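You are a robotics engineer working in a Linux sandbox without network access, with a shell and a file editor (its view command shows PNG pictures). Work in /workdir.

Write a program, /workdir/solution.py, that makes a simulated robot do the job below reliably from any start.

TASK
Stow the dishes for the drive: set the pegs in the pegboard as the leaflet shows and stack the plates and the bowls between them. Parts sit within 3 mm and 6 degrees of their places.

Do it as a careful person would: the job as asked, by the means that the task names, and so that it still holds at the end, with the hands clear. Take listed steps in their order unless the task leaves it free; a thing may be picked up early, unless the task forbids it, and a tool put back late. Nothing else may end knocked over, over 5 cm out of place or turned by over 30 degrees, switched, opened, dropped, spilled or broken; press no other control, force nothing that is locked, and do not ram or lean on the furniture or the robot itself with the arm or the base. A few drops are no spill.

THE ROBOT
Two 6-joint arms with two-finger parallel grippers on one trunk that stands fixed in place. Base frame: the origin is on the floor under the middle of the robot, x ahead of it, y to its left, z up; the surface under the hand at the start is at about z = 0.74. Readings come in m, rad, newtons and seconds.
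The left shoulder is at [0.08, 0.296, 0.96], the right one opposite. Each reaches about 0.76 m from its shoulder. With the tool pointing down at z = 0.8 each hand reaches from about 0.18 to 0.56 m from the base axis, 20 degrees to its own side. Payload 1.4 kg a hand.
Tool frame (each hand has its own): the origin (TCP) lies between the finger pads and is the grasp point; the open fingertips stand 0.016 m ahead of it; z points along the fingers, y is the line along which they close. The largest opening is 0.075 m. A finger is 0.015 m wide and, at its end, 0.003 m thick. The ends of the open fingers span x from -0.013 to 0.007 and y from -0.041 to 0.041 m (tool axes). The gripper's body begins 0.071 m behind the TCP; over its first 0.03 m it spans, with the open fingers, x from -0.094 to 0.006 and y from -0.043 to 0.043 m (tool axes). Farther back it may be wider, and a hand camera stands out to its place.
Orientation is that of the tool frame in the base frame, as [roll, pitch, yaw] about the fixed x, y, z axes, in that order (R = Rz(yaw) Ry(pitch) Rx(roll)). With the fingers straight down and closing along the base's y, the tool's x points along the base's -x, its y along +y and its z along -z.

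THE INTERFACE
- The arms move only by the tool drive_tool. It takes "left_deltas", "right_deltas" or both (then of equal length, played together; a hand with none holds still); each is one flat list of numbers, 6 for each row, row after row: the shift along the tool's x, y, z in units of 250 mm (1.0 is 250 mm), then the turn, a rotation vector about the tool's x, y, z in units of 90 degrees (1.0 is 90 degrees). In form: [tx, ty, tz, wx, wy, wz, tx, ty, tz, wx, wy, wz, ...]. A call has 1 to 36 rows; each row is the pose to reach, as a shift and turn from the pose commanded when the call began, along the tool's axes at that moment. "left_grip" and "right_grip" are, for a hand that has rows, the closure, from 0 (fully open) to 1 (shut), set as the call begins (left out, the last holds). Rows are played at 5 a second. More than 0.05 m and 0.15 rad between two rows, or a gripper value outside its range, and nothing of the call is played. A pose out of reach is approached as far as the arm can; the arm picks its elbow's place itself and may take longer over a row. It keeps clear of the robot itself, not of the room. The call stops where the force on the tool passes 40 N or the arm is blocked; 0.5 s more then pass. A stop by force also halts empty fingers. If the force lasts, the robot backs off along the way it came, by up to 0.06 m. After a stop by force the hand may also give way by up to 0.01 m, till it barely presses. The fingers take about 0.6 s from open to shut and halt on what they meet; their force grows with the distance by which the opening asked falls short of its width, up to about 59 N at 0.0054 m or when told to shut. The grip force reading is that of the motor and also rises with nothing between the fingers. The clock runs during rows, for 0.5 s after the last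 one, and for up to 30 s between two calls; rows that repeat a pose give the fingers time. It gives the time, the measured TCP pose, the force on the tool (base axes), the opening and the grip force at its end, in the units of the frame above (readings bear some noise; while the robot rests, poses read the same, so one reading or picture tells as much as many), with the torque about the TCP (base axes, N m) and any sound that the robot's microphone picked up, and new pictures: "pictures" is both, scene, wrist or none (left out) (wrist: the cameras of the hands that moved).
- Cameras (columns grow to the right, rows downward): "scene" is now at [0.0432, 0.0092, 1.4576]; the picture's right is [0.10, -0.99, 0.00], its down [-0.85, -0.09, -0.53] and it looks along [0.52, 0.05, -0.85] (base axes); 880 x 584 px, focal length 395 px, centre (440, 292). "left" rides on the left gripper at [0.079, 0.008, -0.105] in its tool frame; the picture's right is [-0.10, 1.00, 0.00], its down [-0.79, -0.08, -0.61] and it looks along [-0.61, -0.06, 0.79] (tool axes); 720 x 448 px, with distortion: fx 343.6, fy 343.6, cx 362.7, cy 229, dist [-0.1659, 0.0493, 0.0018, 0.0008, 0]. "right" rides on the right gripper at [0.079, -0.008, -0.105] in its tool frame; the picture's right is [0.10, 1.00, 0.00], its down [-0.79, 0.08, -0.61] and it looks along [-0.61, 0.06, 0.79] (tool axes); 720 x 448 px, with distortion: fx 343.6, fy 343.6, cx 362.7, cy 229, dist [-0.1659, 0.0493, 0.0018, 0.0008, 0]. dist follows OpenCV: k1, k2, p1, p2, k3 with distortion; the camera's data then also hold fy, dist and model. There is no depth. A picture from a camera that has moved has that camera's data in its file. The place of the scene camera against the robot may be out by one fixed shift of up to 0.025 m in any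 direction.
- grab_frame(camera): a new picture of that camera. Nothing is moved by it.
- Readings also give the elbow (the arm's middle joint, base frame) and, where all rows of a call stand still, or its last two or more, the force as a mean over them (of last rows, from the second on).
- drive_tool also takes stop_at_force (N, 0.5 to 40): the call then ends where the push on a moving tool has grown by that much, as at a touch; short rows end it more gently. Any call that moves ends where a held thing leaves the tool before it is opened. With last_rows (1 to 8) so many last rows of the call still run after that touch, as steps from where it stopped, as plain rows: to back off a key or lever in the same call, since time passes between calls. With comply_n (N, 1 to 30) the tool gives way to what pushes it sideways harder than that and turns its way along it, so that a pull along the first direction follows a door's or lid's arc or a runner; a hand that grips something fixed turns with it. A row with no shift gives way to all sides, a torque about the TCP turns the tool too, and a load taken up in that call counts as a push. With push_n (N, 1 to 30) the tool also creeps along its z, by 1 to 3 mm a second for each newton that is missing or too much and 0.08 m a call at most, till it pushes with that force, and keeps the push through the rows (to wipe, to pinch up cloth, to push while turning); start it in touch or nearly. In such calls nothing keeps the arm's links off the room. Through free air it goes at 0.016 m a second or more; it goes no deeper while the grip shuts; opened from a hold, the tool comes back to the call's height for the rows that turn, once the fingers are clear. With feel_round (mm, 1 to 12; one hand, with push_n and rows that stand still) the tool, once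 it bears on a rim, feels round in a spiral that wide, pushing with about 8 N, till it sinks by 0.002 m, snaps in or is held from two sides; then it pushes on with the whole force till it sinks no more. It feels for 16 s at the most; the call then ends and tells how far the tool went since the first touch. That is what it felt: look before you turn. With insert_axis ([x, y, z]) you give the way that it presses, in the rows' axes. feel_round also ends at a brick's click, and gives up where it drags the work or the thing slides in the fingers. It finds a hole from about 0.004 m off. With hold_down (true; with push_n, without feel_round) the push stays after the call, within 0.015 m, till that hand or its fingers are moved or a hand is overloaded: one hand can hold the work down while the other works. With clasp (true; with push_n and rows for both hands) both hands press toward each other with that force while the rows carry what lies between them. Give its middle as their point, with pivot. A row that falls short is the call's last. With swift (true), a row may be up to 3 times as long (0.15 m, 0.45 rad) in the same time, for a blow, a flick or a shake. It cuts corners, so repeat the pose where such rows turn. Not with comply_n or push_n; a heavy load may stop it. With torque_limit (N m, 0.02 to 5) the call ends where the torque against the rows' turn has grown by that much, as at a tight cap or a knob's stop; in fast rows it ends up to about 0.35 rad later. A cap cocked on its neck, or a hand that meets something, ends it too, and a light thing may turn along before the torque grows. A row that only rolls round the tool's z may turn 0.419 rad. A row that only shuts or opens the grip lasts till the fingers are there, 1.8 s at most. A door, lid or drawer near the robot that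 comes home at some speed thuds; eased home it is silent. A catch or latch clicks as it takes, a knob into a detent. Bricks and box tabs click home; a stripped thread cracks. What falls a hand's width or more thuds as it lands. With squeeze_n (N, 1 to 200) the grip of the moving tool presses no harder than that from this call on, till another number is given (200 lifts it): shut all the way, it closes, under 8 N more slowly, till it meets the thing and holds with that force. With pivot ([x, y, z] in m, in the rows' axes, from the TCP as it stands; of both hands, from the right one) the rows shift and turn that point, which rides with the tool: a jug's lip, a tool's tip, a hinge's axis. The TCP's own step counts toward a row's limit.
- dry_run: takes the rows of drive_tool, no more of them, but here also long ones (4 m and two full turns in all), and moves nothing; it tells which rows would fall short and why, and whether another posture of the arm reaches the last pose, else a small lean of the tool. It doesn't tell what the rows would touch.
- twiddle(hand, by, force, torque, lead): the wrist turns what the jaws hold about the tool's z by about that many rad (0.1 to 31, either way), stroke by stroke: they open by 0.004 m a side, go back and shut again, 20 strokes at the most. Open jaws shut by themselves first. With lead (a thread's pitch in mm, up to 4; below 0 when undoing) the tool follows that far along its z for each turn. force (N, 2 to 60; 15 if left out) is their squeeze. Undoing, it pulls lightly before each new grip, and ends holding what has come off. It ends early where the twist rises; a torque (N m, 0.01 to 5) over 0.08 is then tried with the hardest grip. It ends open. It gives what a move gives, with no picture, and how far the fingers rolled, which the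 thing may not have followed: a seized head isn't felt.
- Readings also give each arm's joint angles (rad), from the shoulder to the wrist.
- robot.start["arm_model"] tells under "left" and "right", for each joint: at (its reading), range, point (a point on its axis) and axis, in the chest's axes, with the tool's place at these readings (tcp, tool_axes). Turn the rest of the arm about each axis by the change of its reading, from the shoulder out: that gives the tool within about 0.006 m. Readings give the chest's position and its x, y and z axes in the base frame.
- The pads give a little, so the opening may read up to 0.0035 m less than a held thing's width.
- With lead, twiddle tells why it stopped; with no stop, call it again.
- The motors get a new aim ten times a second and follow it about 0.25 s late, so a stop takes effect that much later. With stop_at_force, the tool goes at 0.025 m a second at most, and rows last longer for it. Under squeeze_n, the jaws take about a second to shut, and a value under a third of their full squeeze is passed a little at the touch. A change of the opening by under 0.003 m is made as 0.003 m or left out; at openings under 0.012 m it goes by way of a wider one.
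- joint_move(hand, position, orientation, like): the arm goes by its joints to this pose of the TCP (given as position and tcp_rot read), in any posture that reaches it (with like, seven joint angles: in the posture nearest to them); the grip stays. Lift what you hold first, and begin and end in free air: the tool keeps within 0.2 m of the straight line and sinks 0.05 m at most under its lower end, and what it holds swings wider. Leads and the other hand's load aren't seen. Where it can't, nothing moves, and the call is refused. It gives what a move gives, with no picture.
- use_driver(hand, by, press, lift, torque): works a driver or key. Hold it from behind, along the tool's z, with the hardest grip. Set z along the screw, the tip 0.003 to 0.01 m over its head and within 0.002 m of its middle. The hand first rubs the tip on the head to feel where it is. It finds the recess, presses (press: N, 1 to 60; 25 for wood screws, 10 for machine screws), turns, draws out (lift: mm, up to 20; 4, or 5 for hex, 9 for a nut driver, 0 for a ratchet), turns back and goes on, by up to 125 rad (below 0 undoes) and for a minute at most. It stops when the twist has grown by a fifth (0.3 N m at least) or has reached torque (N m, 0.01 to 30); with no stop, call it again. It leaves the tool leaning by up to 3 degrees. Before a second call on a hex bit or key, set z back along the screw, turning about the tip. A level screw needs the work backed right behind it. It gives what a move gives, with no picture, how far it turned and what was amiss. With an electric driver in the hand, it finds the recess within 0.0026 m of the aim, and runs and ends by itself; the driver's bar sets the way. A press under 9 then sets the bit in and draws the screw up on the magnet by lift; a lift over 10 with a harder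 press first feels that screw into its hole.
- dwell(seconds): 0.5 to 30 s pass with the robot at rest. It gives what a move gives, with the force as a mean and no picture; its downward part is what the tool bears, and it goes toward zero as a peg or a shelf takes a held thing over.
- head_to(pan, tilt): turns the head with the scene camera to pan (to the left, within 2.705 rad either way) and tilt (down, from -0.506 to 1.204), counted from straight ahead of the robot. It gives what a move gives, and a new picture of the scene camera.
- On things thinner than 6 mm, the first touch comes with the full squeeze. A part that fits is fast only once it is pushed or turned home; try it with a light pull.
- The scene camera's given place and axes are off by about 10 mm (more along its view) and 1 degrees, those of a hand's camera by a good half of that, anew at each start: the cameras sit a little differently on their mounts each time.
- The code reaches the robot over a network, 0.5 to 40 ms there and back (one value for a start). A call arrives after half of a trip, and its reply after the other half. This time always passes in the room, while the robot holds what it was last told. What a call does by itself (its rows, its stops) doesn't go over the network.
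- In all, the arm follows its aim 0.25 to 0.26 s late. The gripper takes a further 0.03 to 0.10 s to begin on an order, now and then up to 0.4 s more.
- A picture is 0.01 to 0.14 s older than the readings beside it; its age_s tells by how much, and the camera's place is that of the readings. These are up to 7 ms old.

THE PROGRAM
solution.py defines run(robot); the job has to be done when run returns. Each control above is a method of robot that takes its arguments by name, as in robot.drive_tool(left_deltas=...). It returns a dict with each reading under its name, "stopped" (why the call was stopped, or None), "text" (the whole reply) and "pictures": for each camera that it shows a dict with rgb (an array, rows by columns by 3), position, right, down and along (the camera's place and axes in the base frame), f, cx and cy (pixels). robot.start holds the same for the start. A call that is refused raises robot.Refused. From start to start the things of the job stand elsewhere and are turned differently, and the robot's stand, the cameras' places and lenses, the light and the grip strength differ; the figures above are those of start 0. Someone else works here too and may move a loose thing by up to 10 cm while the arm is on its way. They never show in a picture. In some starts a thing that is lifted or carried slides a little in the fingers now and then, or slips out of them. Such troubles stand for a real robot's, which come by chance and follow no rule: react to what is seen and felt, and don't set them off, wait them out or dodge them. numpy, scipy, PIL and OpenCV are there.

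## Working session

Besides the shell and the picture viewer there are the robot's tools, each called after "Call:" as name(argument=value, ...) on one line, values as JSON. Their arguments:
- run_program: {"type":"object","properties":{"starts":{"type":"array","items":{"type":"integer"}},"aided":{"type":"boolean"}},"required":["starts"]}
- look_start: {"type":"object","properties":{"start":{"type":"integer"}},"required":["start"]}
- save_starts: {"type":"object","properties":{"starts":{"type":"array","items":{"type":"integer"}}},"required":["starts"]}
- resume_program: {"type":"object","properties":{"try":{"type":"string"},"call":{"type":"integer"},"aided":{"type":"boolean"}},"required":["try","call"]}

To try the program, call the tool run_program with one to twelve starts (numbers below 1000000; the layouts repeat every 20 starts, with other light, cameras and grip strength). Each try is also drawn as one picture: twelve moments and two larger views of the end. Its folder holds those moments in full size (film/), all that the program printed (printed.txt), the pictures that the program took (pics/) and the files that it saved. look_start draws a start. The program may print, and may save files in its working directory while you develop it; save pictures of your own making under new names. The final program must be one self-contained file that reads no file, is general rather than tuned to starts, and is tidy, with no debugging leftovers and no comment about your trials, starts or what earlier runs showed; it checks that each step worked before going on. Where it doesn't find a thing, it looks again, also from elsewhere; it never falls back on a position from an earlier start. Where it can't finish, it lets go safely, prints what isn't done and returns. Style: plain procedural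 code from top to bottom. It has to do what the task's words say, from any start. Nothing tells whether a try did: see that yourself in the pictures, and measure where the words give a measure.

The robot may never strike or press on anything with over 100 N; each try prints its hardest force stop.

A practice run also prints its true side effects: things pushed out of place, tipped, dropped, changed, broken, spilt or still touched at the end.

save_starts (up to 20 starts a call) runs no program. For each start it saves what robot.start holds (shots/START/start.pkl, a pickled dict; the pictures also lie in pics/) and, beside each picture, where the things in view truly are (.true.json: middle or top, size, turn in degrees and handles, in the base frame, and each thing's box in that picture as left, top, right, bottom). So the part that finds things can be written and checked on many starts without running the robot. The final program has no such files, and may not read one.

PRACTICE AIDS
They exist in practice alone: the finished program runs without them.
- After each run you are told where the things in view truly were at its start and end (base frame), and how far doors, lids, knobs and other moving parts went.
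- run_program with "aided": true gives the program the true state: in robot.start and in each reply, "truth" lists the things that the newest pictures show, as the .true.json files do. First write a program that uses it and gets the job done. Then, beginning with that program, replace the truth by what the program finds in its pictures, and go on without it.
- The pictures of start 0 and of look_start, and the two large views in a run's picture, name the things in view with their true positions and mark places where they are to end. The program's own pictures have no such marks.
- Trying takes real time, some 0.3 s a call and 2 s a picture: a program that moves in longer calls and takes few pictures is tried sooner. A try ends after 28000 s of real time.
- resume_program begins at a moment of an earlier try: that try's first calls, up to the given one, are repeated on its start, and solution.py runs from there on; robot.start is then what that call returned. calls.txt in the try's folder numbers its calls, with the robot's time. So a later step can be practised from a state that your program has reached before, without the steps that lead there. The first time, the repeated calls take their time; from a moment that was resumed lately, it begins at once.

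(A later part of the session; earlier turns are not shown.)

View /workdir/tmp/a.png

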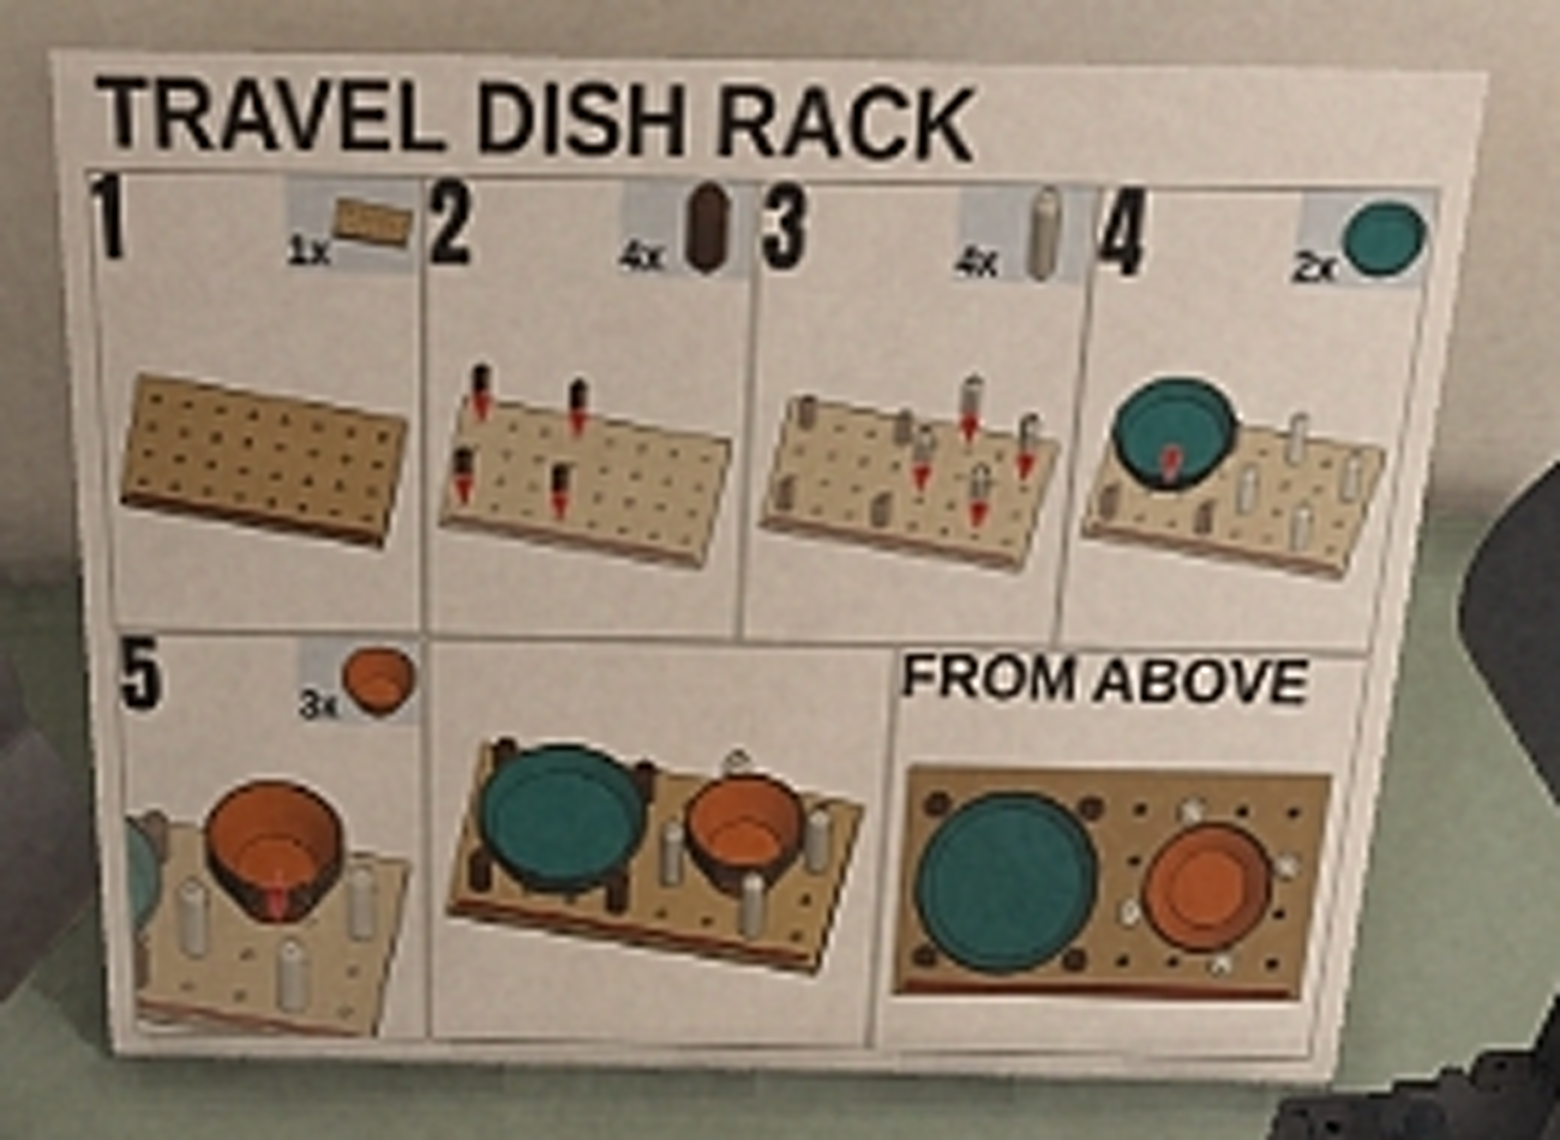

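View /workdir/tmp/m8.png

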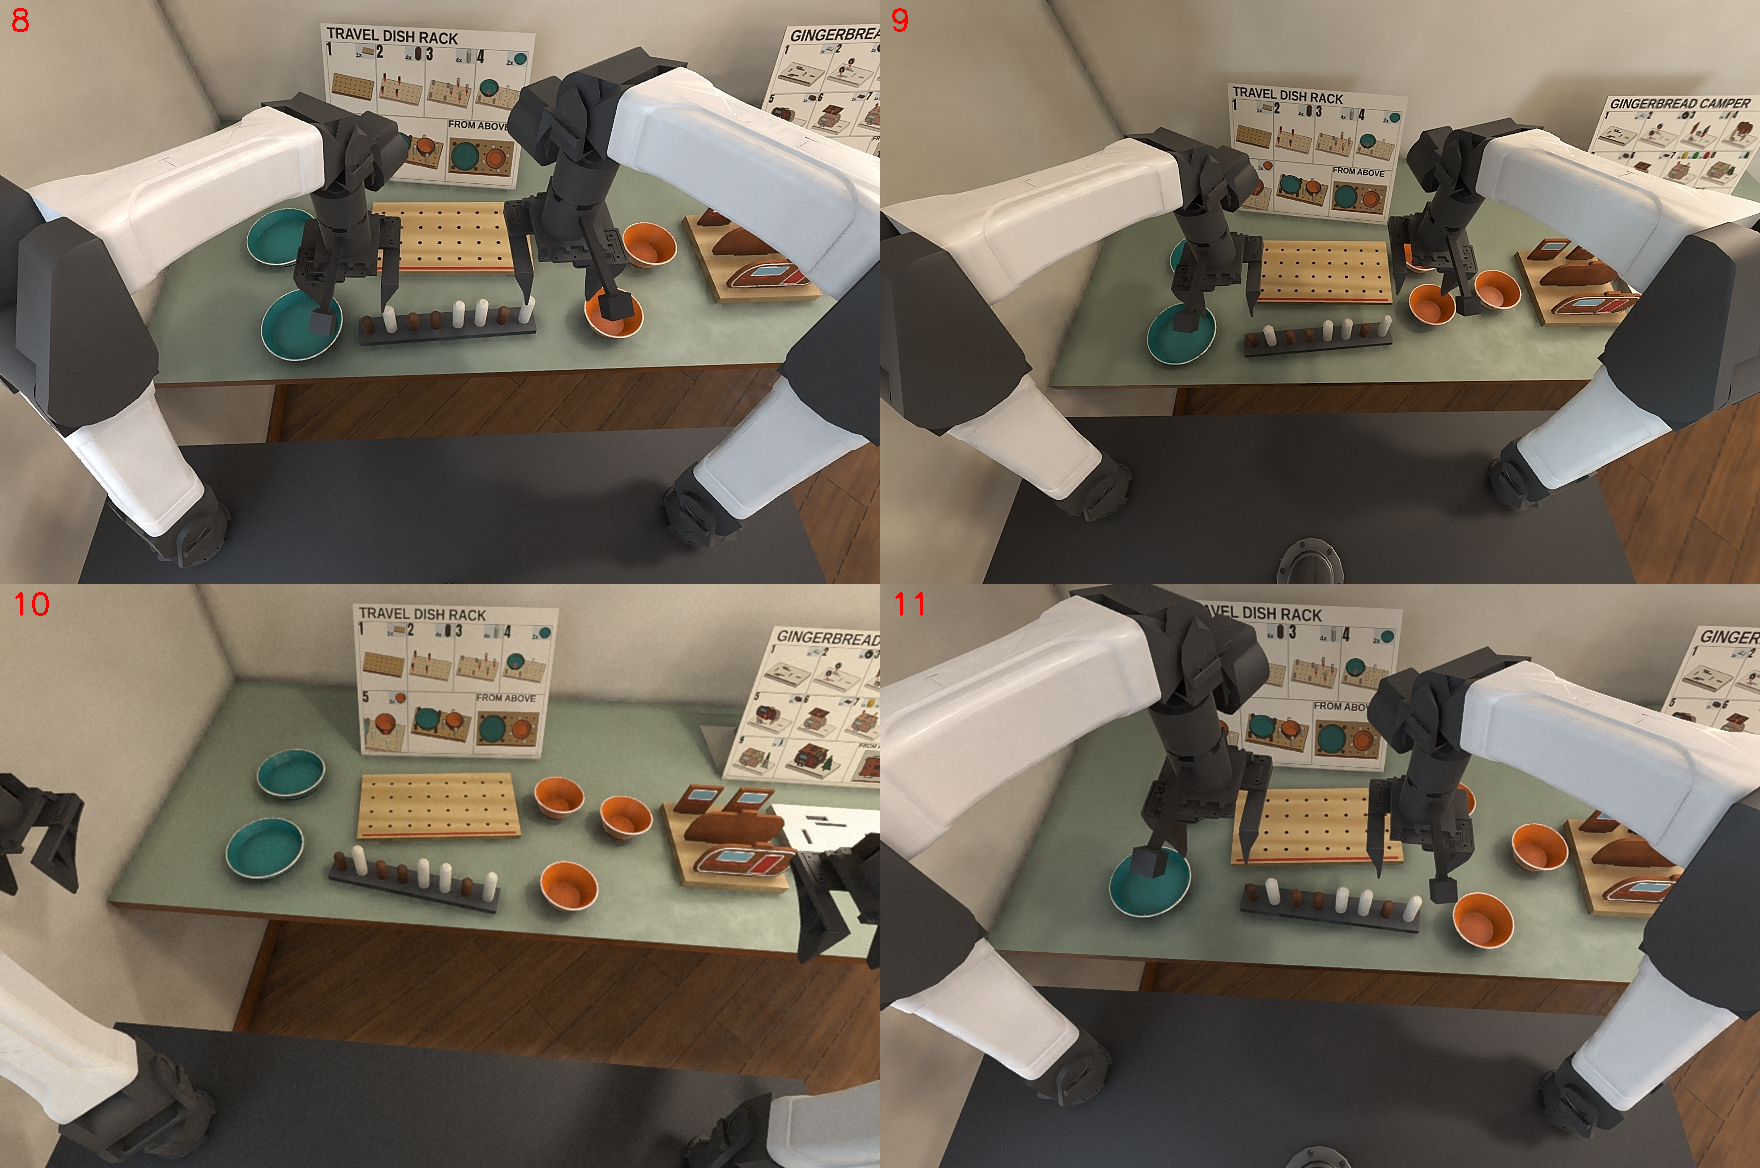

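View /workdir/tmp/m16.png

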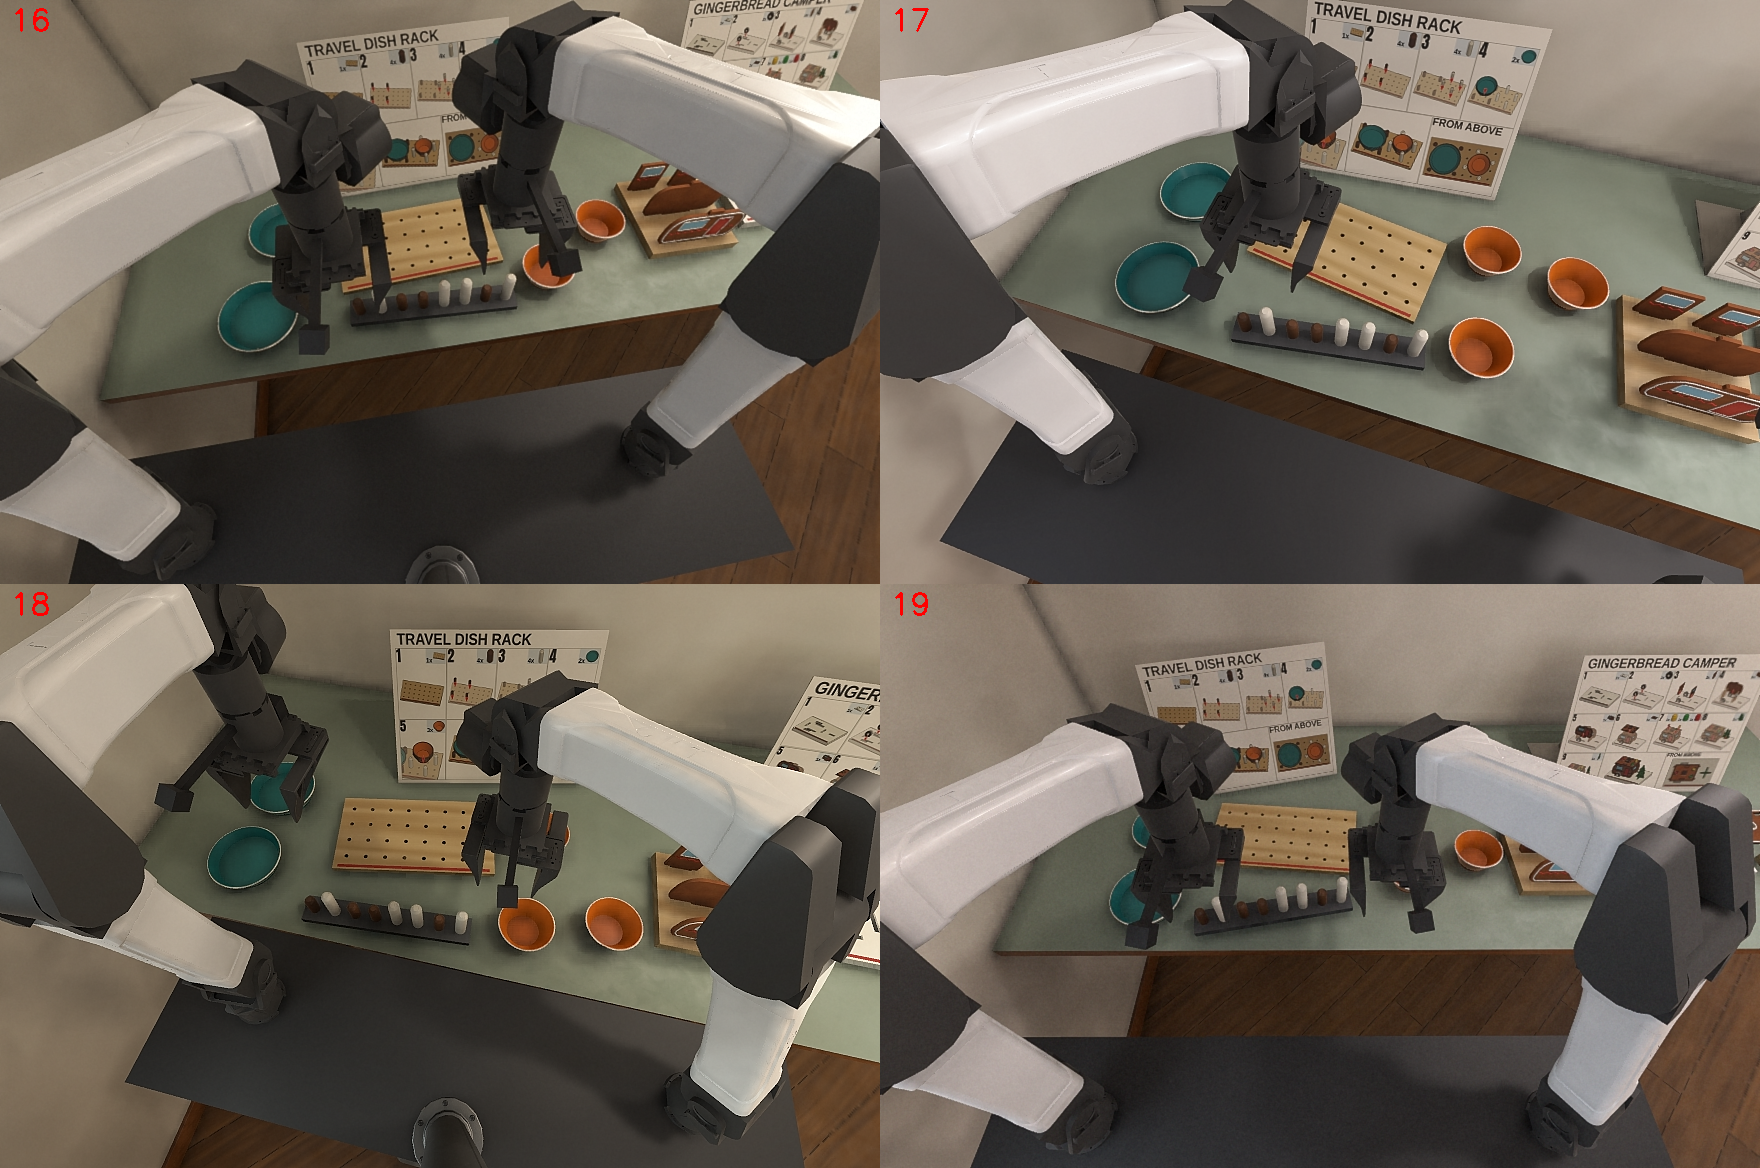

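```bash
cd /workdir; python3 -c "
import pickle, numpy as np
np.set_printoptions(precision=4,suppress=True,linewidth=200)
for s in range(20):
    d=pickle.load(open(f'shots/{s}/start.pkl','rb'))
    m=d['arm_model']['left'];p=d['pictures']
    print(s,d['chest position'],m['point'][0],d['arm_model']['right']['point'][0],d['left_position'],d['right_position'],d['head pan, tilt'],p['scene']['position'],p['scene']['f'],p['scene']['rgb'].shape,p['left']['f'],p['left']['rgb'].shape)
from scipy.spatial.transform import Rotation as Ro
for s in range(20):
    d=pickle.load(open(f'shots/{s}/start.pkl','rb'))
    for h in ['left','right']:
        p=d['pictures'][h];R=Ro.from_euler('xyz',d[h+'_tcp_rot']).as_matrix()
        print(s,h,R.T@(p['position']-d[h+'_position']),R.T@p['along'],R.T@p['right'],p['f'],p['fy'],p['cx'],p['cy'],p['dist'])
d=pickle.load(open(f'shots/10/start.pkl','rb'));print(d['text'])
"
```

```text
0 [-0.0001, -0.0, 0.96] [0.06, 0.3, -0.0409] [0.06, -0.3, -0.0409] [0.3101, 0.2465, 0.9942] [0.3653, -0.4611, 0.9548] [0.103, 1.016] [0.0432 0.0092 1.4576] 395.3 (584, 880, 3) 343.6 (448, 720, 3)
1 [-0.0001, -0.0001, 0.9601] [0.06, 0.3, -0.0409] [0.06, -0.3, -0.0409] [0.2562, 0.0925, 1.016] [0.3222, -0.2276, 1.0056] [-0.066, 1.037] [ 0.0417 -0.0059  1.4559] 447.4 (584, 880, 3) 343.6 (448, 720, 3)
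2 [0.0002, -0.0, 0.96] [0.06, 0.3, -0.0409] [0.06, -0.3, -0.0409] [0.3198, 0.2338, 1.0009] [0.2964, -0.4057, 0.9513] [0.201, 1.101] [0.0335 0.0162 1.4503] 333.0 (584, 880, 3) 343.6 (448, 720, 3)
3 [-0.0001, 0.0001, 0.9598] [0.06, 0.3, -0.0409] [0.06, -0.3, -0.0409] [0.3118, 0.1129, 0.9557] [0.3425, -0.2437, 0.9546] [-0.073, 1.019] [ 0.0432 -0.0065  1.4572] 455.7 (584, 880, 3) 343.6 (448, 720, 3)
4 [-0.0, -0.0, 0.9599] [0.06, 0.3, -0.0409] [0.06, -0.3, -0.0409] [0.34, 0.2531, 0.9987] [0.3215, -0.084, 0.9557] [0.236, 1.091] [0.0339 0.0192 1.4511] 349.1 (584, 880, 3) 343.6 (448, 720, 3)
5 [-0.0003, -0.0, 0.9599] [0.06, 0.3, -0.0409] [0.06, -0.3, -0.0409] [0.3254, 0.2236, 0.9544] [0.2971, -0.4008, 0.951] [0.07, 0.944] [0.0502 0.0068 1.4642] 355.6 (584, 880, 3) 343.6 (448, 720, 3)
6 [-0.0001, 0.0, 0.9601] [0.06, 0.3, -0.0409] [0.06, -0.3, -0.0409] [0.2571, 0.471, 0.9526] [0.335, -0.511, 0.9566] [-0.14, 1.187] [ 0.0253 -0.01    1.4438] 341.7 (584, 880, 3) 343.6 (448, 720, 3)
7 [0.0002, 0.0, 0.96] [0.06, 0.3, -0.0409] [0.06, -0.3, -0.0409] [0.2758, 0.1857, 1.0189] [0.2922, -0.41, 0.9516] [0.316, 0.984] [0.0423 0.0288 1.4605] 440.2 (584, 880, 3) 343.6 (448, 720, 3)
8 [-0.0001, -0.0, 0.9599] [0.06, 0.3, -0.0409] [0.06, -0.3, -0.0409] [0.3167, 0.1133, 0.955] [0.2998, -0.1461, 0.9973] [-0.035, 1.021] [ 0.0433 -0.003   1.4572] 431.4 (584, 880, 3) 343.6 (448, 720, 3)
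9 [-0.0001, 0.0001, 0.9599] [0.06, 0.3, -0.0409] [0.06, -0.3, -0.0409] [0.3069, 0.1269, 0.9554] [0.3437, -0.1925, 0.9548] [-0.023, 1.04] [ 0.0414 -0.002   1.4555] 334.0 (584, 880, 3) 343.6 (448, 720, 3)
10 [0.0002, 0.0001, 0.96] [0.06, 0.3, -0.0409] [0.06, -0.3, -0.0409] [0.3012, 0.5452, 0.9544] [0.2758, -0.4396, 0.976] [0.079, 0.984] [0.0465 0.0074 1.4605] 428.1 (584, 880, 3) 343.6 (448, 720, 3)
11 [0.0, 0.0, 0.9599] [0.06, 0.3, -0.0409] [0.06, -0.3, -0.0409] [0.3009, 0.1448, 1.0091] [0.3157, -0.1018, 0.9562] [0.054, 1.075] [0.0377 0.0046 1.4524] 413.2 (584, 880, 3) 343.6 (448, 720, 3)
12 [0.0, 0.0, 0.96] [0.06, 0.3, -0.0409] [0.06, -0.3, -0.0409] [0.2639, 0.0591, 0.9573] [0.3541, -0.2221, 0.9926] [-0.072, 0.998] [ 0.0452 -0.0065  1.4592] 372.3 (584, 880, 3) 343.6 (448, 720, 3)
13 [-0.0002, -0.0001, 0.96] [0.06, 0.3, -0.0409] [0.06, -0.3, -0.0409] [0.2789, 0.1851, 1.0164] [0.2711, -0.0666, 1.0152] [0.005, 1.061] [0.0393 0.0005 1.4536] 346.7 (584, 880, 3) 343.6 (448, 720, 3)
14 [0.0002, -0.0001, 0.96] [0.06, 0.3, -0.0409] [0.06, -0.3, -0.0409] [0.2842, 0.1745, 1.0094] [0.2629, -0.0622, 1.0068] [0.175, 1.033] [0.0407 0.0153 1.456 ] 456.3 (584, 880, 3) 343.6 (448, 720, 3)
15 [0.0, -0.0001, 0.9601] [0.06, 0.3, -0.0409] [0.06, -0.3, -0.0409] [0.3134, 0.1071, 0.9572] [0.3154, -0.1088, 0.9548] [0.012, 1.061] [0.0393 0.001  1.4535] 431.8 (584, 880, 3) 343.6 (448, 720, 3)
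16 [0.0, 0.0001, 0.9601] [0.06, 0.3, -0.0409] [0.06, -0.3, -0.0409] [0.2663, 0.0673, 0.9954] [0.2988, -0.1475, 1.0015] [-0.161, 1.059] [ 0.0383 -0.0137  1.4537] 391.4 (584, 880, 3) 343.6 (448, 720, 3)
17 [0.0, -0.0001, 0.9601] [0.06, 0.3, -0.0409] [0.06, -0.3, -0.0409] [0.2879, 0.1709, 0.9944] [0.2904, -0.4163, 0.9802] [0.318, 1.058] [0.0354 0.0267 1.454 ] 440.4 (584, 880, 3) 343.6 (448, 720, 3)
18 [0.0001, 0.0, 0.9599] [0.06, 0.3, -0.0409] [0.06, -0.3, -0.0409] [0.2897, 0.3245, 1.0148] [0.2699, 0.0022, 0.9563] [0.237, 1.1] [0.033  0.0191 1.4505] 385.4 (584, 880, 3) 343.6 (448, 720, 3)
19 [0.0001, -0.0001, 0.9601] [0.06, 0.3, -0.0409] [0.06, -0.3, -0.0409] [0.2916, 0.1629, 0.9887] [0.3166, -0.0987, 0.9558] [-0.021, 0.993] [ 0.046  -0.0019  1.4597] 391.3 (584, 880, 3) 343.6 (448, 720, 3)
0 left [ 0.0793  0.0082 -0.1049] [-0.6096 -0.0603  0.7903] [-0.0971  0.9953  0.0011] 343.6 343.6 362.7 229.0 [-0.1659  0.0493  0.0018  0.0008  0.    ]
0 right [ 0.0787 -0.0072 -0.1044] [-0.6085  0.0602  0.7913] [ 0.0981  0.9952 -0.0003] 343.6 343.6 362.7 229.0 [-0.1659  0.0493  0.0018  0.0008  0.    ]
1 left [ 0.0793  0.0079 -0.1049] [-0.6086 -0.0598  0.7913] [-0.0973  0.9953  0.0003] 343.6 343.6 362.7 229.0 [-0.1659  0.0493  0.0018  0.0008  0.    ]
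1 right [ 0.0786 -0.0084 -0.104 ] [-0.6096  0.0606  0.7904] [ 0.0969  0.9953 -0.0014] 343.6 343.6 362.7 229.0 [-0.1659  0.0493  0.0018  0.0008  0.    ]
2 left [ 0.0794  0.008  -0.1049] [-0.6095 -0.0588  0.7905] [-0.0952  0.9954  0.0006] 343.6 343.6 362.7 229.0 [-0.1659  0.0493  0.0018  0.0008  0.    ]
2 right [ 0.0784 -0.008  -0.1044] [-0.6088  0.0617  0.791 ] [ 0.0999  0.995  -0.0007] 343.6 343.6 362.7 229.0 [-0.1659  0.0493  0.0018  0.0008  0.    ]
3 left [ 0.0793  0.0079 -0.1051] [-0.6084 -0.0613  0.7913] [-0.0994  0.995   0.0006] 343.6 343.6 362.7 229.0 [-0.1659  0.0493  0.0018  0.0008  0.    ]
3 right [ 0.0798 -0.0073 -0.104 ] [-0.6096  0.059   0.7906] [ 0.0959  0.9954 -0.0003] 343.6 343.6 362.7 229.0 [-0.1659  0.0493  0.0018  0.0008  0.    ]
4 left [ 0.0791  0.008  -0.1046] [-0.6095 -0.0589  0.7907] [-0.0959  0.9954  0.0002] 343.6 343.6 362.7 229.0 [-0.1659  0.0493  0.0018  0.0008  0.    ]
4 right [ 0.0791 -0.0082 -0.104 ] [-0.6096  0.0606  0.7903] [0.0994 0.995  0.0003] 343.6 343.6 362.7 229.0 [-0.1659  0.0493  0.0018  0.0008  0.    ]
5 left [ 0.0793  0.0081 -0.1051] [-0.609  -0.0602  0.7909] [-0.098   0.9952  0.0003] 343.6 343.6 362.7 229.0 [-0.1659  0.0493  0.0018  0.0008  0.    ]
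5 right [ 0.0786 -0.007  -0.1042] [-0.6079  0.0598  0.7917] [ 0.0974  0.9953 -0.0004] 343.6 343.6 362.7 229.0 [-0.1659  0.0493  0.0018  0.0008  0.    ]
6 left [ 0.0796  0.0072 -0.1047] [-0.6099 -0.0595  0.7903] [-0.0991  0.9951 -0.0015] 343.6 343.6 362.7 229.0 [-0.1659  0.0493  0.0018  0.0008  0.    ]
6 right [ 0.0803 -0.0076 -0.1042] [-0.6102  0.0591  0.79  ] [ 0.0964  0.9954 -0.    ] 343.6 343.6 362.7 229.0 [-0.1659  0.0493  0.0018  0.0008  0.    ]
7 left [ 0.0791  0.0077 -0.1048] [-0.6095 -0.0591  0.7907] [-0.0973  0.9952 -0.0007] 343.6 343.6 362.7 229.0 [-0.1659  0.0493  0.0018  0.0008  0.    ]
7 right [ 0.0801 -0.0081 -0.1038] [-0.6109  0.0589  0.7896] [0.0965 0.9953 0.0004] 343.6 343.6 362.7 229.0 [-0.1659  0.0493  0.0018  0.0008  0.    ]
8 left [ 0.0788  0.008  -0.1047] [-0.6095 -0.059   0.7905] [-0.0976  0.9952 -0.001 ] 343.6 343.6 362.7 229.0 [-0.1659  0.0493  0.0018  0.0008  0.    ]
8 right [ 0.0786 -0.008  -0.1041] [-0.609   0.0606  0.7908] [0.0991 0.9951 0.0002] 343.6 343.6 362.7 229.0 [-0.1659  0.0493  0.0018  0.0008  0.    ]
9 left [ 0.0795  0.0074 -0.1047] [-0.6088 -0.059   0.7911] [-0.0981  0.9952 -0.0012] 343.6 343.6 362.7 229.0 [-0.1659  0.0493  0.0018  0.0008  0.    ]
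9 right [ 0.0799 -0.0078 -0.104 ] [-0.6083  0.0609  0.7913] [ 0.0965  0.9954 -0.0025] 343.6 343.6 362.7 229.0 [-0.1659  0.0493  0.0018  0.0008  0.    ]
10 left [ 0.0791  0.0079 -0.1049] [-0.6097 -0.0593  0.7904] [-0.0967  0.9953  0.    ] 343.6 343.6 362.7 229.0 [-0.1659  0.0493  0.0018  0.0008  0.    ]
10 right [ 0.0783 -0.008  -0.104 ] [-0.6105  0.0602  0.7897] [ 0.0977  0.9953 -0.0004] 343.6 343.6 362.7 229.0 [-0.1659  0.0493  0.0018  0.0008  0.    ]
11 left [ 0.0779  0.0076 -0.1032] [-0.6097 -0.0597  0.7904] [-0.0973  0.9952  0.0001] 343.6 343.6 362.7 229.0 [-0.1659  0.0493  0.0018  0.0008  0.    ]
11 right [ 0.0799 -0.0078 -0.1043] [-0.6095  0.0597  0.7906] [0.0982 0.9952 0.0006] 343.6 343.6 362.7 229.0 [-0.1659  0.0493  0.0018  0.0008  0.    ]
12 left [ 0.0794  0.0081 -0.1049] [-0.6094 -0.0608  0.7904] [-0.0988  0.995   0.0004] 343.6 343.6 362.7 229.0 [-0.1659  0.0493  0.0018  0.0008  0.    ]
12 right [ 0.079  -0.0086 -0.1037] [-0.6089  0.0582  0.791 ] [0.0961 0.9954 0.0007] 343.6 343.6 362.7 229.0 [-0.1659  0.0493  0.0018  0.0008  0.    ]
13 left [ 0.0791  0.0073 -0.105 ] [-0.6102 -0.056   0.7903] [-0.097   0.9953 -0.0043] 343.6 343.6 362.7 229.0 [-0.1659  0.0493  0.0018  0.0008  0.    ]
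13 right [ 0.0806 -0.008  -0.104 ] [-0.6097  0.0623  0.7902] [ 0.0977  0.9952 -0.0029] 343.6 343.6 362.7 229.0 [-0.1659  0.0493  0.0018  0.0008  0.    ]
14 left [ 0.0789  0.0079 -0.1049] [-0.6097 -0.06    0.7904] [-0.0975  0.9953  0.0004] 343.6 343.6 362.7 229.0 [-0.1659  0.0493  0.0018  0.0008  0.    ]
14 right [ 0.0797 -0.0088 -0.1041] [-0.6098  0.0611  0.7901] [ 0.0991  0.9951 -0.0005] 343.6 343.6 362.7 229.0 [-0.1659  0.0493  0.0018  0.0008  0.    ]
15 left [ 0.0789  0.008  -0.105 ] [-0.6084 -0.061   0.7913] [-0.0991  0.995   0.0005] 343.6 343.6 362.7 229.0 [-0.1659  0.0493  0.0018  0.0008  0.    ]
15 right [ 0.0783 -0.0081 -0.1038] [-0.6101  0.0593  0.7901] [ 0.0949  0.9955 -0.0013] 343.6 343.6 362.7 229.0 [-0.1659  0.0493  0.0018  0.0008  0.    ]
16 left [ 0.0789  0.0079 -0.1051] [-0.6093 -0.0594  0.7907] [-0.0983  0.9952 -0.0009] 343.6 343.6 362.7 229.0 [-0.1659  0.0493  0.0018  0.0008  0.    ]
16 right [ 0.0785 -0.0077 -0.1044] [-0.6101  0.0599  0.79  ] [ 0.097   0.9953 -0.0006] 343.6 343.6 362.7 229.0 [-0.1659  0.0493  0.0018  0.0008  0.    ]
17 left [ 0.0793  0.0078 -0.1049] [-0.6109 -0.0602  0.7894] [-0.0963  0.9953  0.0014] 343.6 343.6 362.7 229.0 [-0.1659  0.0493  0.0018  0.0008  0.    ]
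17 right [ 0.0803 -0.0081 -0.1038] [-0.6107  0.0585  0.7896] [0.0974 0.9953 0.0016] 343.6 343.6 362.7 229.0 [-0.1659  0.0493  0.0018  0.0008  0.    ]
18 left [ 0.079   0.0078 -0.1047] [-0.6087 -0.0606  0.7911] [-0.0973  0.9953  0.0013] 343.6 343.6 362.7 229.0 [-0.1659  0.0493  0.0018  0.0008  0.    ]
18 right [ 0.0784 -0.0078 -0.1041] [-0.6099  0.0589  0.7904] [0.0976 0.9952 0.0011] 343.6 343.6 362.7 229.0 [-0.1659  0.0493  0.0018  0.0008  0.    ]
19 left [ 0.079   0.0083 -0.105 ] [-0.6092 -0.0585  0.7909] [-0.098   0.9952 -0.0018] 343.6 343.6 362.7 229.0 [-0.1659  0.0493  0.0018  0.0008  0.    ]
19 right [ 0.0786 -0.0082 -0.1042] [-0.6089  0.0595  0.791 ] [ 0.0969  0.9954 -0.0003] 343.6 343.6 362.7 229.0 [-0.1659  0.0493  0.0018  0.0008  0.    ]
time_s: 0.0
left_position: [0.3012, 0.5452, 0.9544]
left_tcp_rot: [3.129, 0.004, -3.126]
left_force: [0.0, 0.3, -0.3]
left_ft_torque: [0.0, -0.01, 0.03]
left_gripper_width: 0.0749
left_gripper_force: 0.0
left_joint angles: [-0.709, 0.396, 0.0, 1.449, 1.285, 1.578, -0.693]
left_elbow: [0.152, 0.3789, 1.204]
right_position: [0.2758, -0.4396, 0.976]
right_tcp_rot: [3.14, -0.012, 3.129]
right_force: [0.5, -0.5, 0.8]
right_ft_torque: [-0.01, 0.01, 0.0]
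right_gripper_width: 0.0749
right_gripper_force: 0.0
right_joint angles: [-0.494, 0.098, 0.0, 1.742, 1.314, 1.574, -0.48]
right_elbow: [0.1, -0.3219, 1.223]
chest position: [0.0002, 0.0001, 0.96]
chest axes: [[1.0, 0.0004, 0.0], [-0.0004, 1.0, 0.0], [0.0, 0.0, 1.0]]
head pan, tilt: [0.079, 0.984]
```

```bash
cd /workdir; cat > kin.py <<'E'
import pickle, numpy as np
from scipy.spatial.transform import Rotation as Ro
np.set_printoptions(precision=4,suppress=True,linewidth=200)
def rot(axis,a):
    x,y,z=axis; K=np.array([[0,-z,y],[z,0,-x],[-y,x,0.]])
    return np.eye(3)+np.sin(a)*K+(1-np.cos(a))*K@K
def model(m):
    idx=[0,1,3,4,5,6]
    ax=np.array(m['axis'])[idx]; ax/=np.linalg.norm(ax,axis=1)[:,None]
    T=np.eye(4); u,_,v=np.linalg.svd(np.array(m['tool_axes']).T); T[:3,:3]=u@v; T[:3,3]=np.array(m['tcp'])+[0,0,.96]
    return dict(at=np.array(m['at'])[idx],pt=np.array(m['point'])[idx]+[0,0,.96],ax=ax,T=T,rng=np.array(m['range'])[idx])
def fk(M,q,full=False):
    G=np.eye(4);P=[];A=[]
    for i in range(6):
        P.append(G[:3,:3]@M['pt'][i]+G[:3,3]);A.append(G[:3,:3]@M['ax'][i])
        E=np.eye(4);E[:3,:3]=rot(M['ax'][i],q[i]-M['at'][i]);E[:3,3]=M['pt'][i]-E[:3,:3]@M['pt'][i]
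        G=G@E
    return (G@M['T'],np.array(P),np.array(A)) if full else G@M['T']
def ik(M,T,q0=None,n=60):
    q=M['at'].copy() if q0 is None else q0.copy()
    for i in range(n):
        F,P,A=fk(M,q,True)
        e=np.r_[T[:3,3]-F[:3,3],.2*Ro.from_matrix(T[:3,:3]@F[:3,:3].T).as_rotvec()]
        if np.linalg.norm(e)<1e-4:break
        J=np.vstack([np.cross(A,F[:3,3]-P).T,.2*A.T])
        dq=np.linalg.solve(J.T@J+1e-4*np.eye(6),J.T@e)
        q=np.clip(q+dq/max(1,np.abs(dq).max()/.4),M['rng'][:,0],M['rng'][:,1])
    return q,np.linalg.norm(e)
def tool(p,yaw,tilt):
    T=np.eye(4);T[:3,:3]=rot((0,0,1),yaw)@rot((0,1,0),-tilt)@np.diag([-1.,1,-1]);T[:3,3]=p;return T
if __name__=='__main__':
    d=pickle.load(open('shots/0/start.pkl','rb'))
    for h in ['left','right']:
        M=model(d['arm_model'][h])
        for q in ([0,0,np.pi/2,np.pi/2,np.pi/2,0],):
            F,P,A=fk(M,np.array(q),True);print(F,P,A,sep='\n')
    M=model(d['arm_model']['left'])
    for z in (.76,.78,.81,.84,.88,.92):
        out=[]
        for t in (-20,0,10,20,30,40,50,60,70):
            ok=[r for r in np.arange(.1,.8,.01) if ik(M,tool([.06+r,.3,z],0,np.radians(t)))[1]<1e-3]
            out.append(f'{t}:{min(ok):.2f}-{max(ok):.2f}' if ok else f'{t}:-')
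        print(z,*out)
E
python3 kin.py
```

```text
[[-1.      0.      0.0001  0.281 ]
 [ 0.      1.     -0.      0.3   ]
 [-0.0001 -0.     -1.      1.0436]
 [ 0.      0.      0.      1.    ]]
[[0.06   0.3    0.9191]
 [0.08   0.2999 0.96  ]
 [0.08   0.3    1.224 ]
 [0.3249 0.2999 1.284 ]
 [0.3645 0.3    1.21  ]
 [0.325  0.3    1.1747]]
[[ 0.      0.     -1.    ]
 [ 0.      1.      0.    ]
 [ 0.      1.     -0.    ]
 [ 0.      1.     -0.    ]
 [ 1.     -0.      0.    ]
 [-0.0001  0.      1.    ]]
[[-1.      0.      0.0001  0.281 ]
 [ 0.      1.      0.0001 -0.3001]
 [-0.0001  0.0001 -1.      1.0437]
 [ 0.      0.      0.      1.    ]]
[[ 0.06   -0.3     0.9191]
 [ 0.08   -0.3     0.96  ]
 [ 0.08   -0.3     1.224 ]
 [ 0.325  -0.3     1.284 ]
 [ 0.3644 -0.3     1.2101]
 [ 0.325  -0.3     1.1747]]
[[ 0.      0.      1.    ]
 [-0.      1.      0.    ]
 [-0.      1.      0.    ]
 [-0.      1.      0.    ]
 [-1.      0.     -0.    ]
 [ 0.0001  0.0001 -1.    ]]
0.76 -20:0.10-0.40 0:0.10-0.49 10:0.10-0.53 20:0.14-0.57 30:0.19-0.61 40:0.23-0.65 50:0.26-0.69 60:0.32-0.72 70:0.41-0.74
0.78 -20:0.10-0.40 0:0.10-0.49 10:0.10-0.53 20:0.12-0.57 30:0.18-0.61 40:0.22-0.65 50:0.26-0.69 60:0.29-0.72 70:0.39-0.74
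0.81 -20:0.10-0.39 0:0.10-0.48 10:0.10-0.52 20:0.10-0.57 30:0.13-0.61 40:0.20-0.65 50:0.26-0.69 60:0.30-0.72 70:0.35-0.74
0.84 -20:0.10-0.37 0:0.10-0.47 10:0.10-0.52 20:0.10-0.56 30:0.10-0.60 40:0.12-0.65 50:0.23-0.68 60:0.29-0.72 70:0.32-0.74
0.88 -20:0.10-0.35 0:0.10-0.46 10:0.10-0.50 20:0.10-0.55 30:0.10-0.59 40:0.10-0.64 50:0.15-0.68 60:0.24-0.71 70:0.31-0.74
0.92 -20:0.10-0.31 0:0.10-0.44 10:0.10-0.49 20:0.10-0.53 30:0.10-0.58 40:0.10-0.62 50:0.13-0.67 60:0.17-0.71 70:0.21-0.74
```

```bash
cd /workdir; mkdir -p exp; cat > exp/base.py <<'E'
import pickle, time
import numpy as np, cv2
from scipy.spatial.transform import Rotation as Ro
np.set_printoptions(precision=4,suppress=True,linewidth=200)
LOG=[]; CMD={}; LAST={}
def rot(axis,a):
    x,y,z=axis; K=np.array([[0,-z,y],[z,0,-x],[-y,x,0.]])
    return np.eye(3)+np.sin(a)*K+(1-np.cos(a))*K@K
def tool(p,yaw=0,tilt=0,roll=0):
    T=np.eye(4);T[:3,:3]=rot((0,0,1),np.radians(yaw))@rot((1,0,0),np.radians(roll))@rot((0,1,0),-np.radians(tilt))@np.diag([-1.,1,-1]);T[:3,3]=p;return T
def pose(r,h):
    T=np.eye(4);T[:3,:3]=Ro.from_euler('xyz',r[h+'_tcp_rot']).as_matrix();T[:3,3]=r[h+'_position'];return T
def note(r,tag,**kw):
    LAST.update({k:v for k,v in r.items() if k!='pictures'})
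    LOG.append(dict(tag=tag,r=r,cmd={h:CMD[h].copy() for h in CMD},**kw))
def init(robot):
    for h in('left','right'): CMD[h]=pose(robot.start,h)
    note(robot.start,'start')
def save():
    pickle.dump(LOG,open('log.pkl','wb'))
def rows(h,Ts,step=.03,hold=0):
    A=CMD[h];out=[];P=A
    for T in Ts:
        rv=Ro.from_matrix(P[:3,:3].T@T[:3,:3]).as_rotvec()
        n=max(1,int(np.ceil(max(np.linalg.norm(T[:3,3]-P[:3,3])/step,np.linalg.norm(rv)/.13))))
        for i in range(1,n+1):
            R=P[:3,:3]@Ro.from_rotvec(rv*i/n).as_matrix();p=P[:3,3]+(T[:3,3]-P[:3,3])*i/n
            out.append(np.r_[A[:3,:3].T@(p-A[:3,3])/.25,Ro.from_matrix(A[:3,:3].T@R).as_rotvec()/(np.pi/2)])
        P=T
    out+= [out[-1]]*hold
    return [float(v) for v in np.ravel(out)]
def go(robot,h,Ts,tag='',grip=None,step=.03,hold=0,pics=None,quiet=False,**kw):
    if not isinstance(Ts,list):Ts=[Ts]
    a={h+'_deltas':rows(h,Ts,step,hold)}
    if grip is not None:a[h+'_grip']=grip
    if pics:a['pictures']=pics
    r=robot.drive_tool(**a,**kw);CMD[h]=Ts[-1].copy();note(r,tag,hand=h)
    M=pose(r,h);C=CMD[h]
    if not quiet: print(len(LOG)-1,tag,h,'t',r['time_s'],'pos',M[:3,3],'err',np.round(1000*(M[:3,3]-C[:3,3]),1),np.round(np.degrees(Ro.from_matrix(M[:3,:3]@C[:3,:3].T).as_rotvec()),2),'F',r[h+'_force'],'w',r[h+'_gripper_width'],r[h+'_gripper_force'],r['stopped'])
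    return r
E
cat > exp/e1.py <<'E'
def run(robot):
    init(robot)
    print([k for k in dir(robot) if not k.startswith('_')])
    r=go(robot,'right',tool([.25,-.5,.97]),'park')
    print(r['text'])
    r=go(robot,'left',tool([.25,.5,.97]),'park',pics='scene')
    print(r['text'])
    for p,yaw,tilt in [([.48,.2,.9],0,0),([.48,.2,.85],0,20),([.50,.15,.82],0,30),([.55,.15,.85],-15,30),([.59,.15,.86],-15,40),([.59,.07,.86],-25,40),([.47,.27,.82],0,15),([.50,.27,.80],0,10),([.50,.15,.80],0,10)]:
        go(robot,'left',tool(p,yaw,tilt),'board',pics='wrist',hold=1)
    go(robot,'left',tool([.45,.15,.9],0,10),'up')
    go(robot,'left',tool([.36,.15,.87],0,30),'pegs',pics='both',grip=.5,hold=2)
    go(robot,'left',tool([.33,.15,.85],0,45),'pegs',pics='both',grip=.73,hold=2)
    go(robot,'left',tool([.33,.15,.87],0,45),'pegs',pics='both',grip=1,hold=4)
    go(robot,'left',tool([.37,.4,.87],0,20),'plate',pics='both',grip=0,hold=4)
    go(robot,'left',tool([.33,.4,.81],0,45),'plate',pics='both',hold=1)
    go(robot,'right',tool([.33,-.17,.85],0,45),'bowl',pics='both',hold=1)
    go(robot,'right',tool([.30,-.17,.81],0,45),'bowl',pics='both',hold=1)
    go(robot,'left',tool([.33,.4,.9],0,20),'up')
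    go(robot,'left',tool([.50,.15,.82],0,20),'small')
    p=np.array([.50,.15,.82])
    for ax in range(3):
        for d in [1,1,1,1,2,2,-1,-1,-1,-1,-2,-2,-2,-2,2,2]:
            p[ax]+=d*.001
            go(robot,'left',tool(p,0,20),'small')
    save()
E
cat exp/base.py exp/e1.py > solution.py
```

```text
(no output)
```

Call:
run_program(starts=[0], aided=true)

```text
start 0: the program ran to its end; ended at 73 s after 69 calls; force stops 0; side effects: none; picture: runs/003_start0/film.png
truly, at the start (base frame, m): dish pegboard middle [0.53, 0.131, 0.747], turned -89.0 degrees; short peg middle [0.362, 0.232, 0.771], turned -88.0 degrees; short peg middle [0.365, 0.153, 0.771], turned -88.0 degrees; short peg middle [0.366, 0.113, 0.771], turned -88.0 degrees; short peg middle [0.371, -0.007, 0.771], turned -88.0 degrees; tall peg middle [0.363, 0.192, 0.786], turned -88.0 degrees; tall peg middle [0.368, 0.073, 0.786], turned -88.0 degrees; tall peg middle [0.37, 0.033, 0.786], turned -88.0 degrees; tall peg middle [0.373, -0.047, 0.786], turned -88.0 degrees; camping plate middle [0.411, 0.399, 0.755], turned -100.0 degrees; camping plate middle [0.584, 0.402, 0.755], turned -91.0 degrees; camping bowl middle [0.385, -0.168, 0.764], turned -89.0 degrees; camping bowl middle [0.542, -0.254, 0.764], turned -100.0 degrees; camping bowl middle [0.589, -0.129, 0.764], turned -94.0 degrees; door side cookie middle [0.44, -0.465, 0.801], turned -90.0 degrees; window side cookie middle [0.515, -0.465, 0.801], turned 90.0 degrees
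truly, at the end (base frame, m): dish pegboard middle [0.53, 0.131, 0.747], turned -89.0 degrees; short peg middle [0.362, 0.232, 0.771], turned -88.0 degrees; short peg middle [0.365, 0.153, 0.771], turned -88.0 degrees; short peg middle [0.366, 0.113, 0.771], turned -88.0 degrees; short peg middle [0.371, -0.007, 0.771], turned -88.0 degrees; tall peg middle [0.363, 0.192, 0.786], turned -88.0 degrees; tall peg middle [0.368, 0.073, 0.786], turned -88.0 degrees; tall peg middle [0.37, 0.033, 0.786], turned -88.0 degrees; tall peg middle [0.373, -0.047, 0.786], turned -88.0 degrees; camping plate middle [0.411, 0.399, 0.755], turned -100.0 degrees; camping plate middle [0.584, 0.402, 0.755], turned -91.0 degrees; camping bowl middle [0.385, -0.168, 0.764], turned -89.0 degrees; camping bowl middle [0.542, -0.254, 0.764], turned -100.0 degrees; camping bowl middle [0.589, -0.129, 0.764], turned -94.0 degrees; peg holder middle [0.367, 0.093, 0.748], turned -88.0 degrees; leaflet middle [0.813, 0.181, 0.873], turned -82.0 degrees
2 pos [0.4958 0.1514 0.8163] err [-4.2  3.4 -3.7] [-0.08  0.98 -0.52] F [-3.4, 1.8, -0.4] w 0.075 0.2 None
51 small left t 59.9 pos [0.4953 0.148  0.8166] err [-4.7  2.  -3.4] [-0.19  0.86 -0.68] F [-5.5, 2.7, -0.9] w 0.075 0.0 None
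52 small left t 60.7 pos [0.4955 0.1481 0.8168] err [-4.5  0.1 -3.2] [-0.19  0.86 -0.68] F [-4.6, 2.1, -1.1] w 0.075 0.0 None
53 small left t 61.4 pos [0.4962 0.1492 0.817 ] err [-3.8 -0.8 -3. ] [-0.19  0.86 -0.56] F [-0.1, -1.0, -1.1] w 0.075 0.0 None
54 small left t 62.1 pos [0.4963 0.1494 0.817 ] err [-3.7 -0.6 -4. ] [-0.19  0.86 -0.56] F [-0.3, 0.6, -1.3] w 0.075 0.0 None
55 small left t 62.8 pos [0.4964 0.1495 0.8172] err [-3.6 -0.5 -4.8] [-0.19  0.86 -0.45] F [-0.8, 0.7, -1.5] w 0.075 0.0 None
56 small left t 63.6 pos [0.4965 0.1496 0.8174] err [-3.5 -0.4 -5.6] [-0.19  0.86 -0.45] F [-1.9, 0.4, -1.5] w 0.075 0.1 None
57 small left t 64.3 pos [0.4963 0.1491 0.8174] err [-3.7 -0.9 -6.6] [-0.19  0.81 -0.56] F [-3.8, 2.0, -2.3] w 0.075 0.0 None
58 small left t 65.0 pos [0.4959 0.1497 0.8178] err [-4.1 -0.3 -8.2] [-0.19  0.86 -0.56] F [-3.4, 0.3, -1.7] w 0.075 0.0 None
59 small left t 65.7 pos [0.4956 0.1502 0.8182] err [-4.4  0.2 -9.8] [-0.08  1.09 -0.47] F [-3.8, 1.4, -2.3] w 0.075 0.0 None
60 small left t 66.4 pos [0.4957 0.1503 0.8182] err [-4.3  0.3 -8.8] [-0.08  1.09 -0.47] F [-1.8, 0.9, -2.1] w 0.075 0.1 None
61 small left t 67.2 pos [0.4958 0.1504 0.8182] err [-4.2  0.4 -7.8] [-0.08  1.09 -0.47] F [-2.2, 1.8, -2.4] w 0.075 0.1 None
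62 small left t 67.9 pos [0.4957 0.15   0.8182] err [-4.3  0.  -6.8] [-0.08  1.09 -0.47] F [-3.6, 1.0, -2.3] w 0.075 0.1 None
63 small left t 68.6 pos [0.4958 0.15   0.8182] err [-4.2  0.  -5.8] [-0.08  1.09 -0.47] F [-3.0, 1.2, -1.9] w 0.075 0.0 None
64 small left t 69.3 pos [0.4956 0.1496 0.8181] err [-4.4 -0.4 -3.9] [-0.08  1.04 -0.52] F [-2.0, 1.3, -1.1] w 0.075 0.1 None
65 small left t 70.0 pos [0.4958 0.1499 0.818 ] err [-4.2 -0.1 -2. ] [-0.08  1.04 -0.47] F [-1.8, 0.6, -0.3] w 0.075 0.1 None
66 small left t 70.8 pos [0.496  0.1493 0.8179] err [-4.  -0.7 -0.1] [-0.19  1.04 -0.56] F [0.7, -0.4, 0.1] w 0.075 0.1 None
67 small left t 71.5 pos [0.4983 0.1492 0.8181] err [-1.7 -0.8  2.1] [-0.25  0.46 -0.47] F [1.9, -0.5, 0.9] w 0.075 0.1 None
68 small left t 72.2 pos [0.4985 0.1492 0.8182] err [-1.5 -0.8  0.2] [-0.3   0.46 -0.37] F [0.2, -0.4, -0.5] w 0.075 0.1 None
69 small left t 72.9 pos [0.4983 0.1487 0.8184] err [-1.7 -1.3 -1.6] [-0.3   0.52 -0.54] F [-1.0, 1.0, -1.5] w 0.075 0.0 None
```

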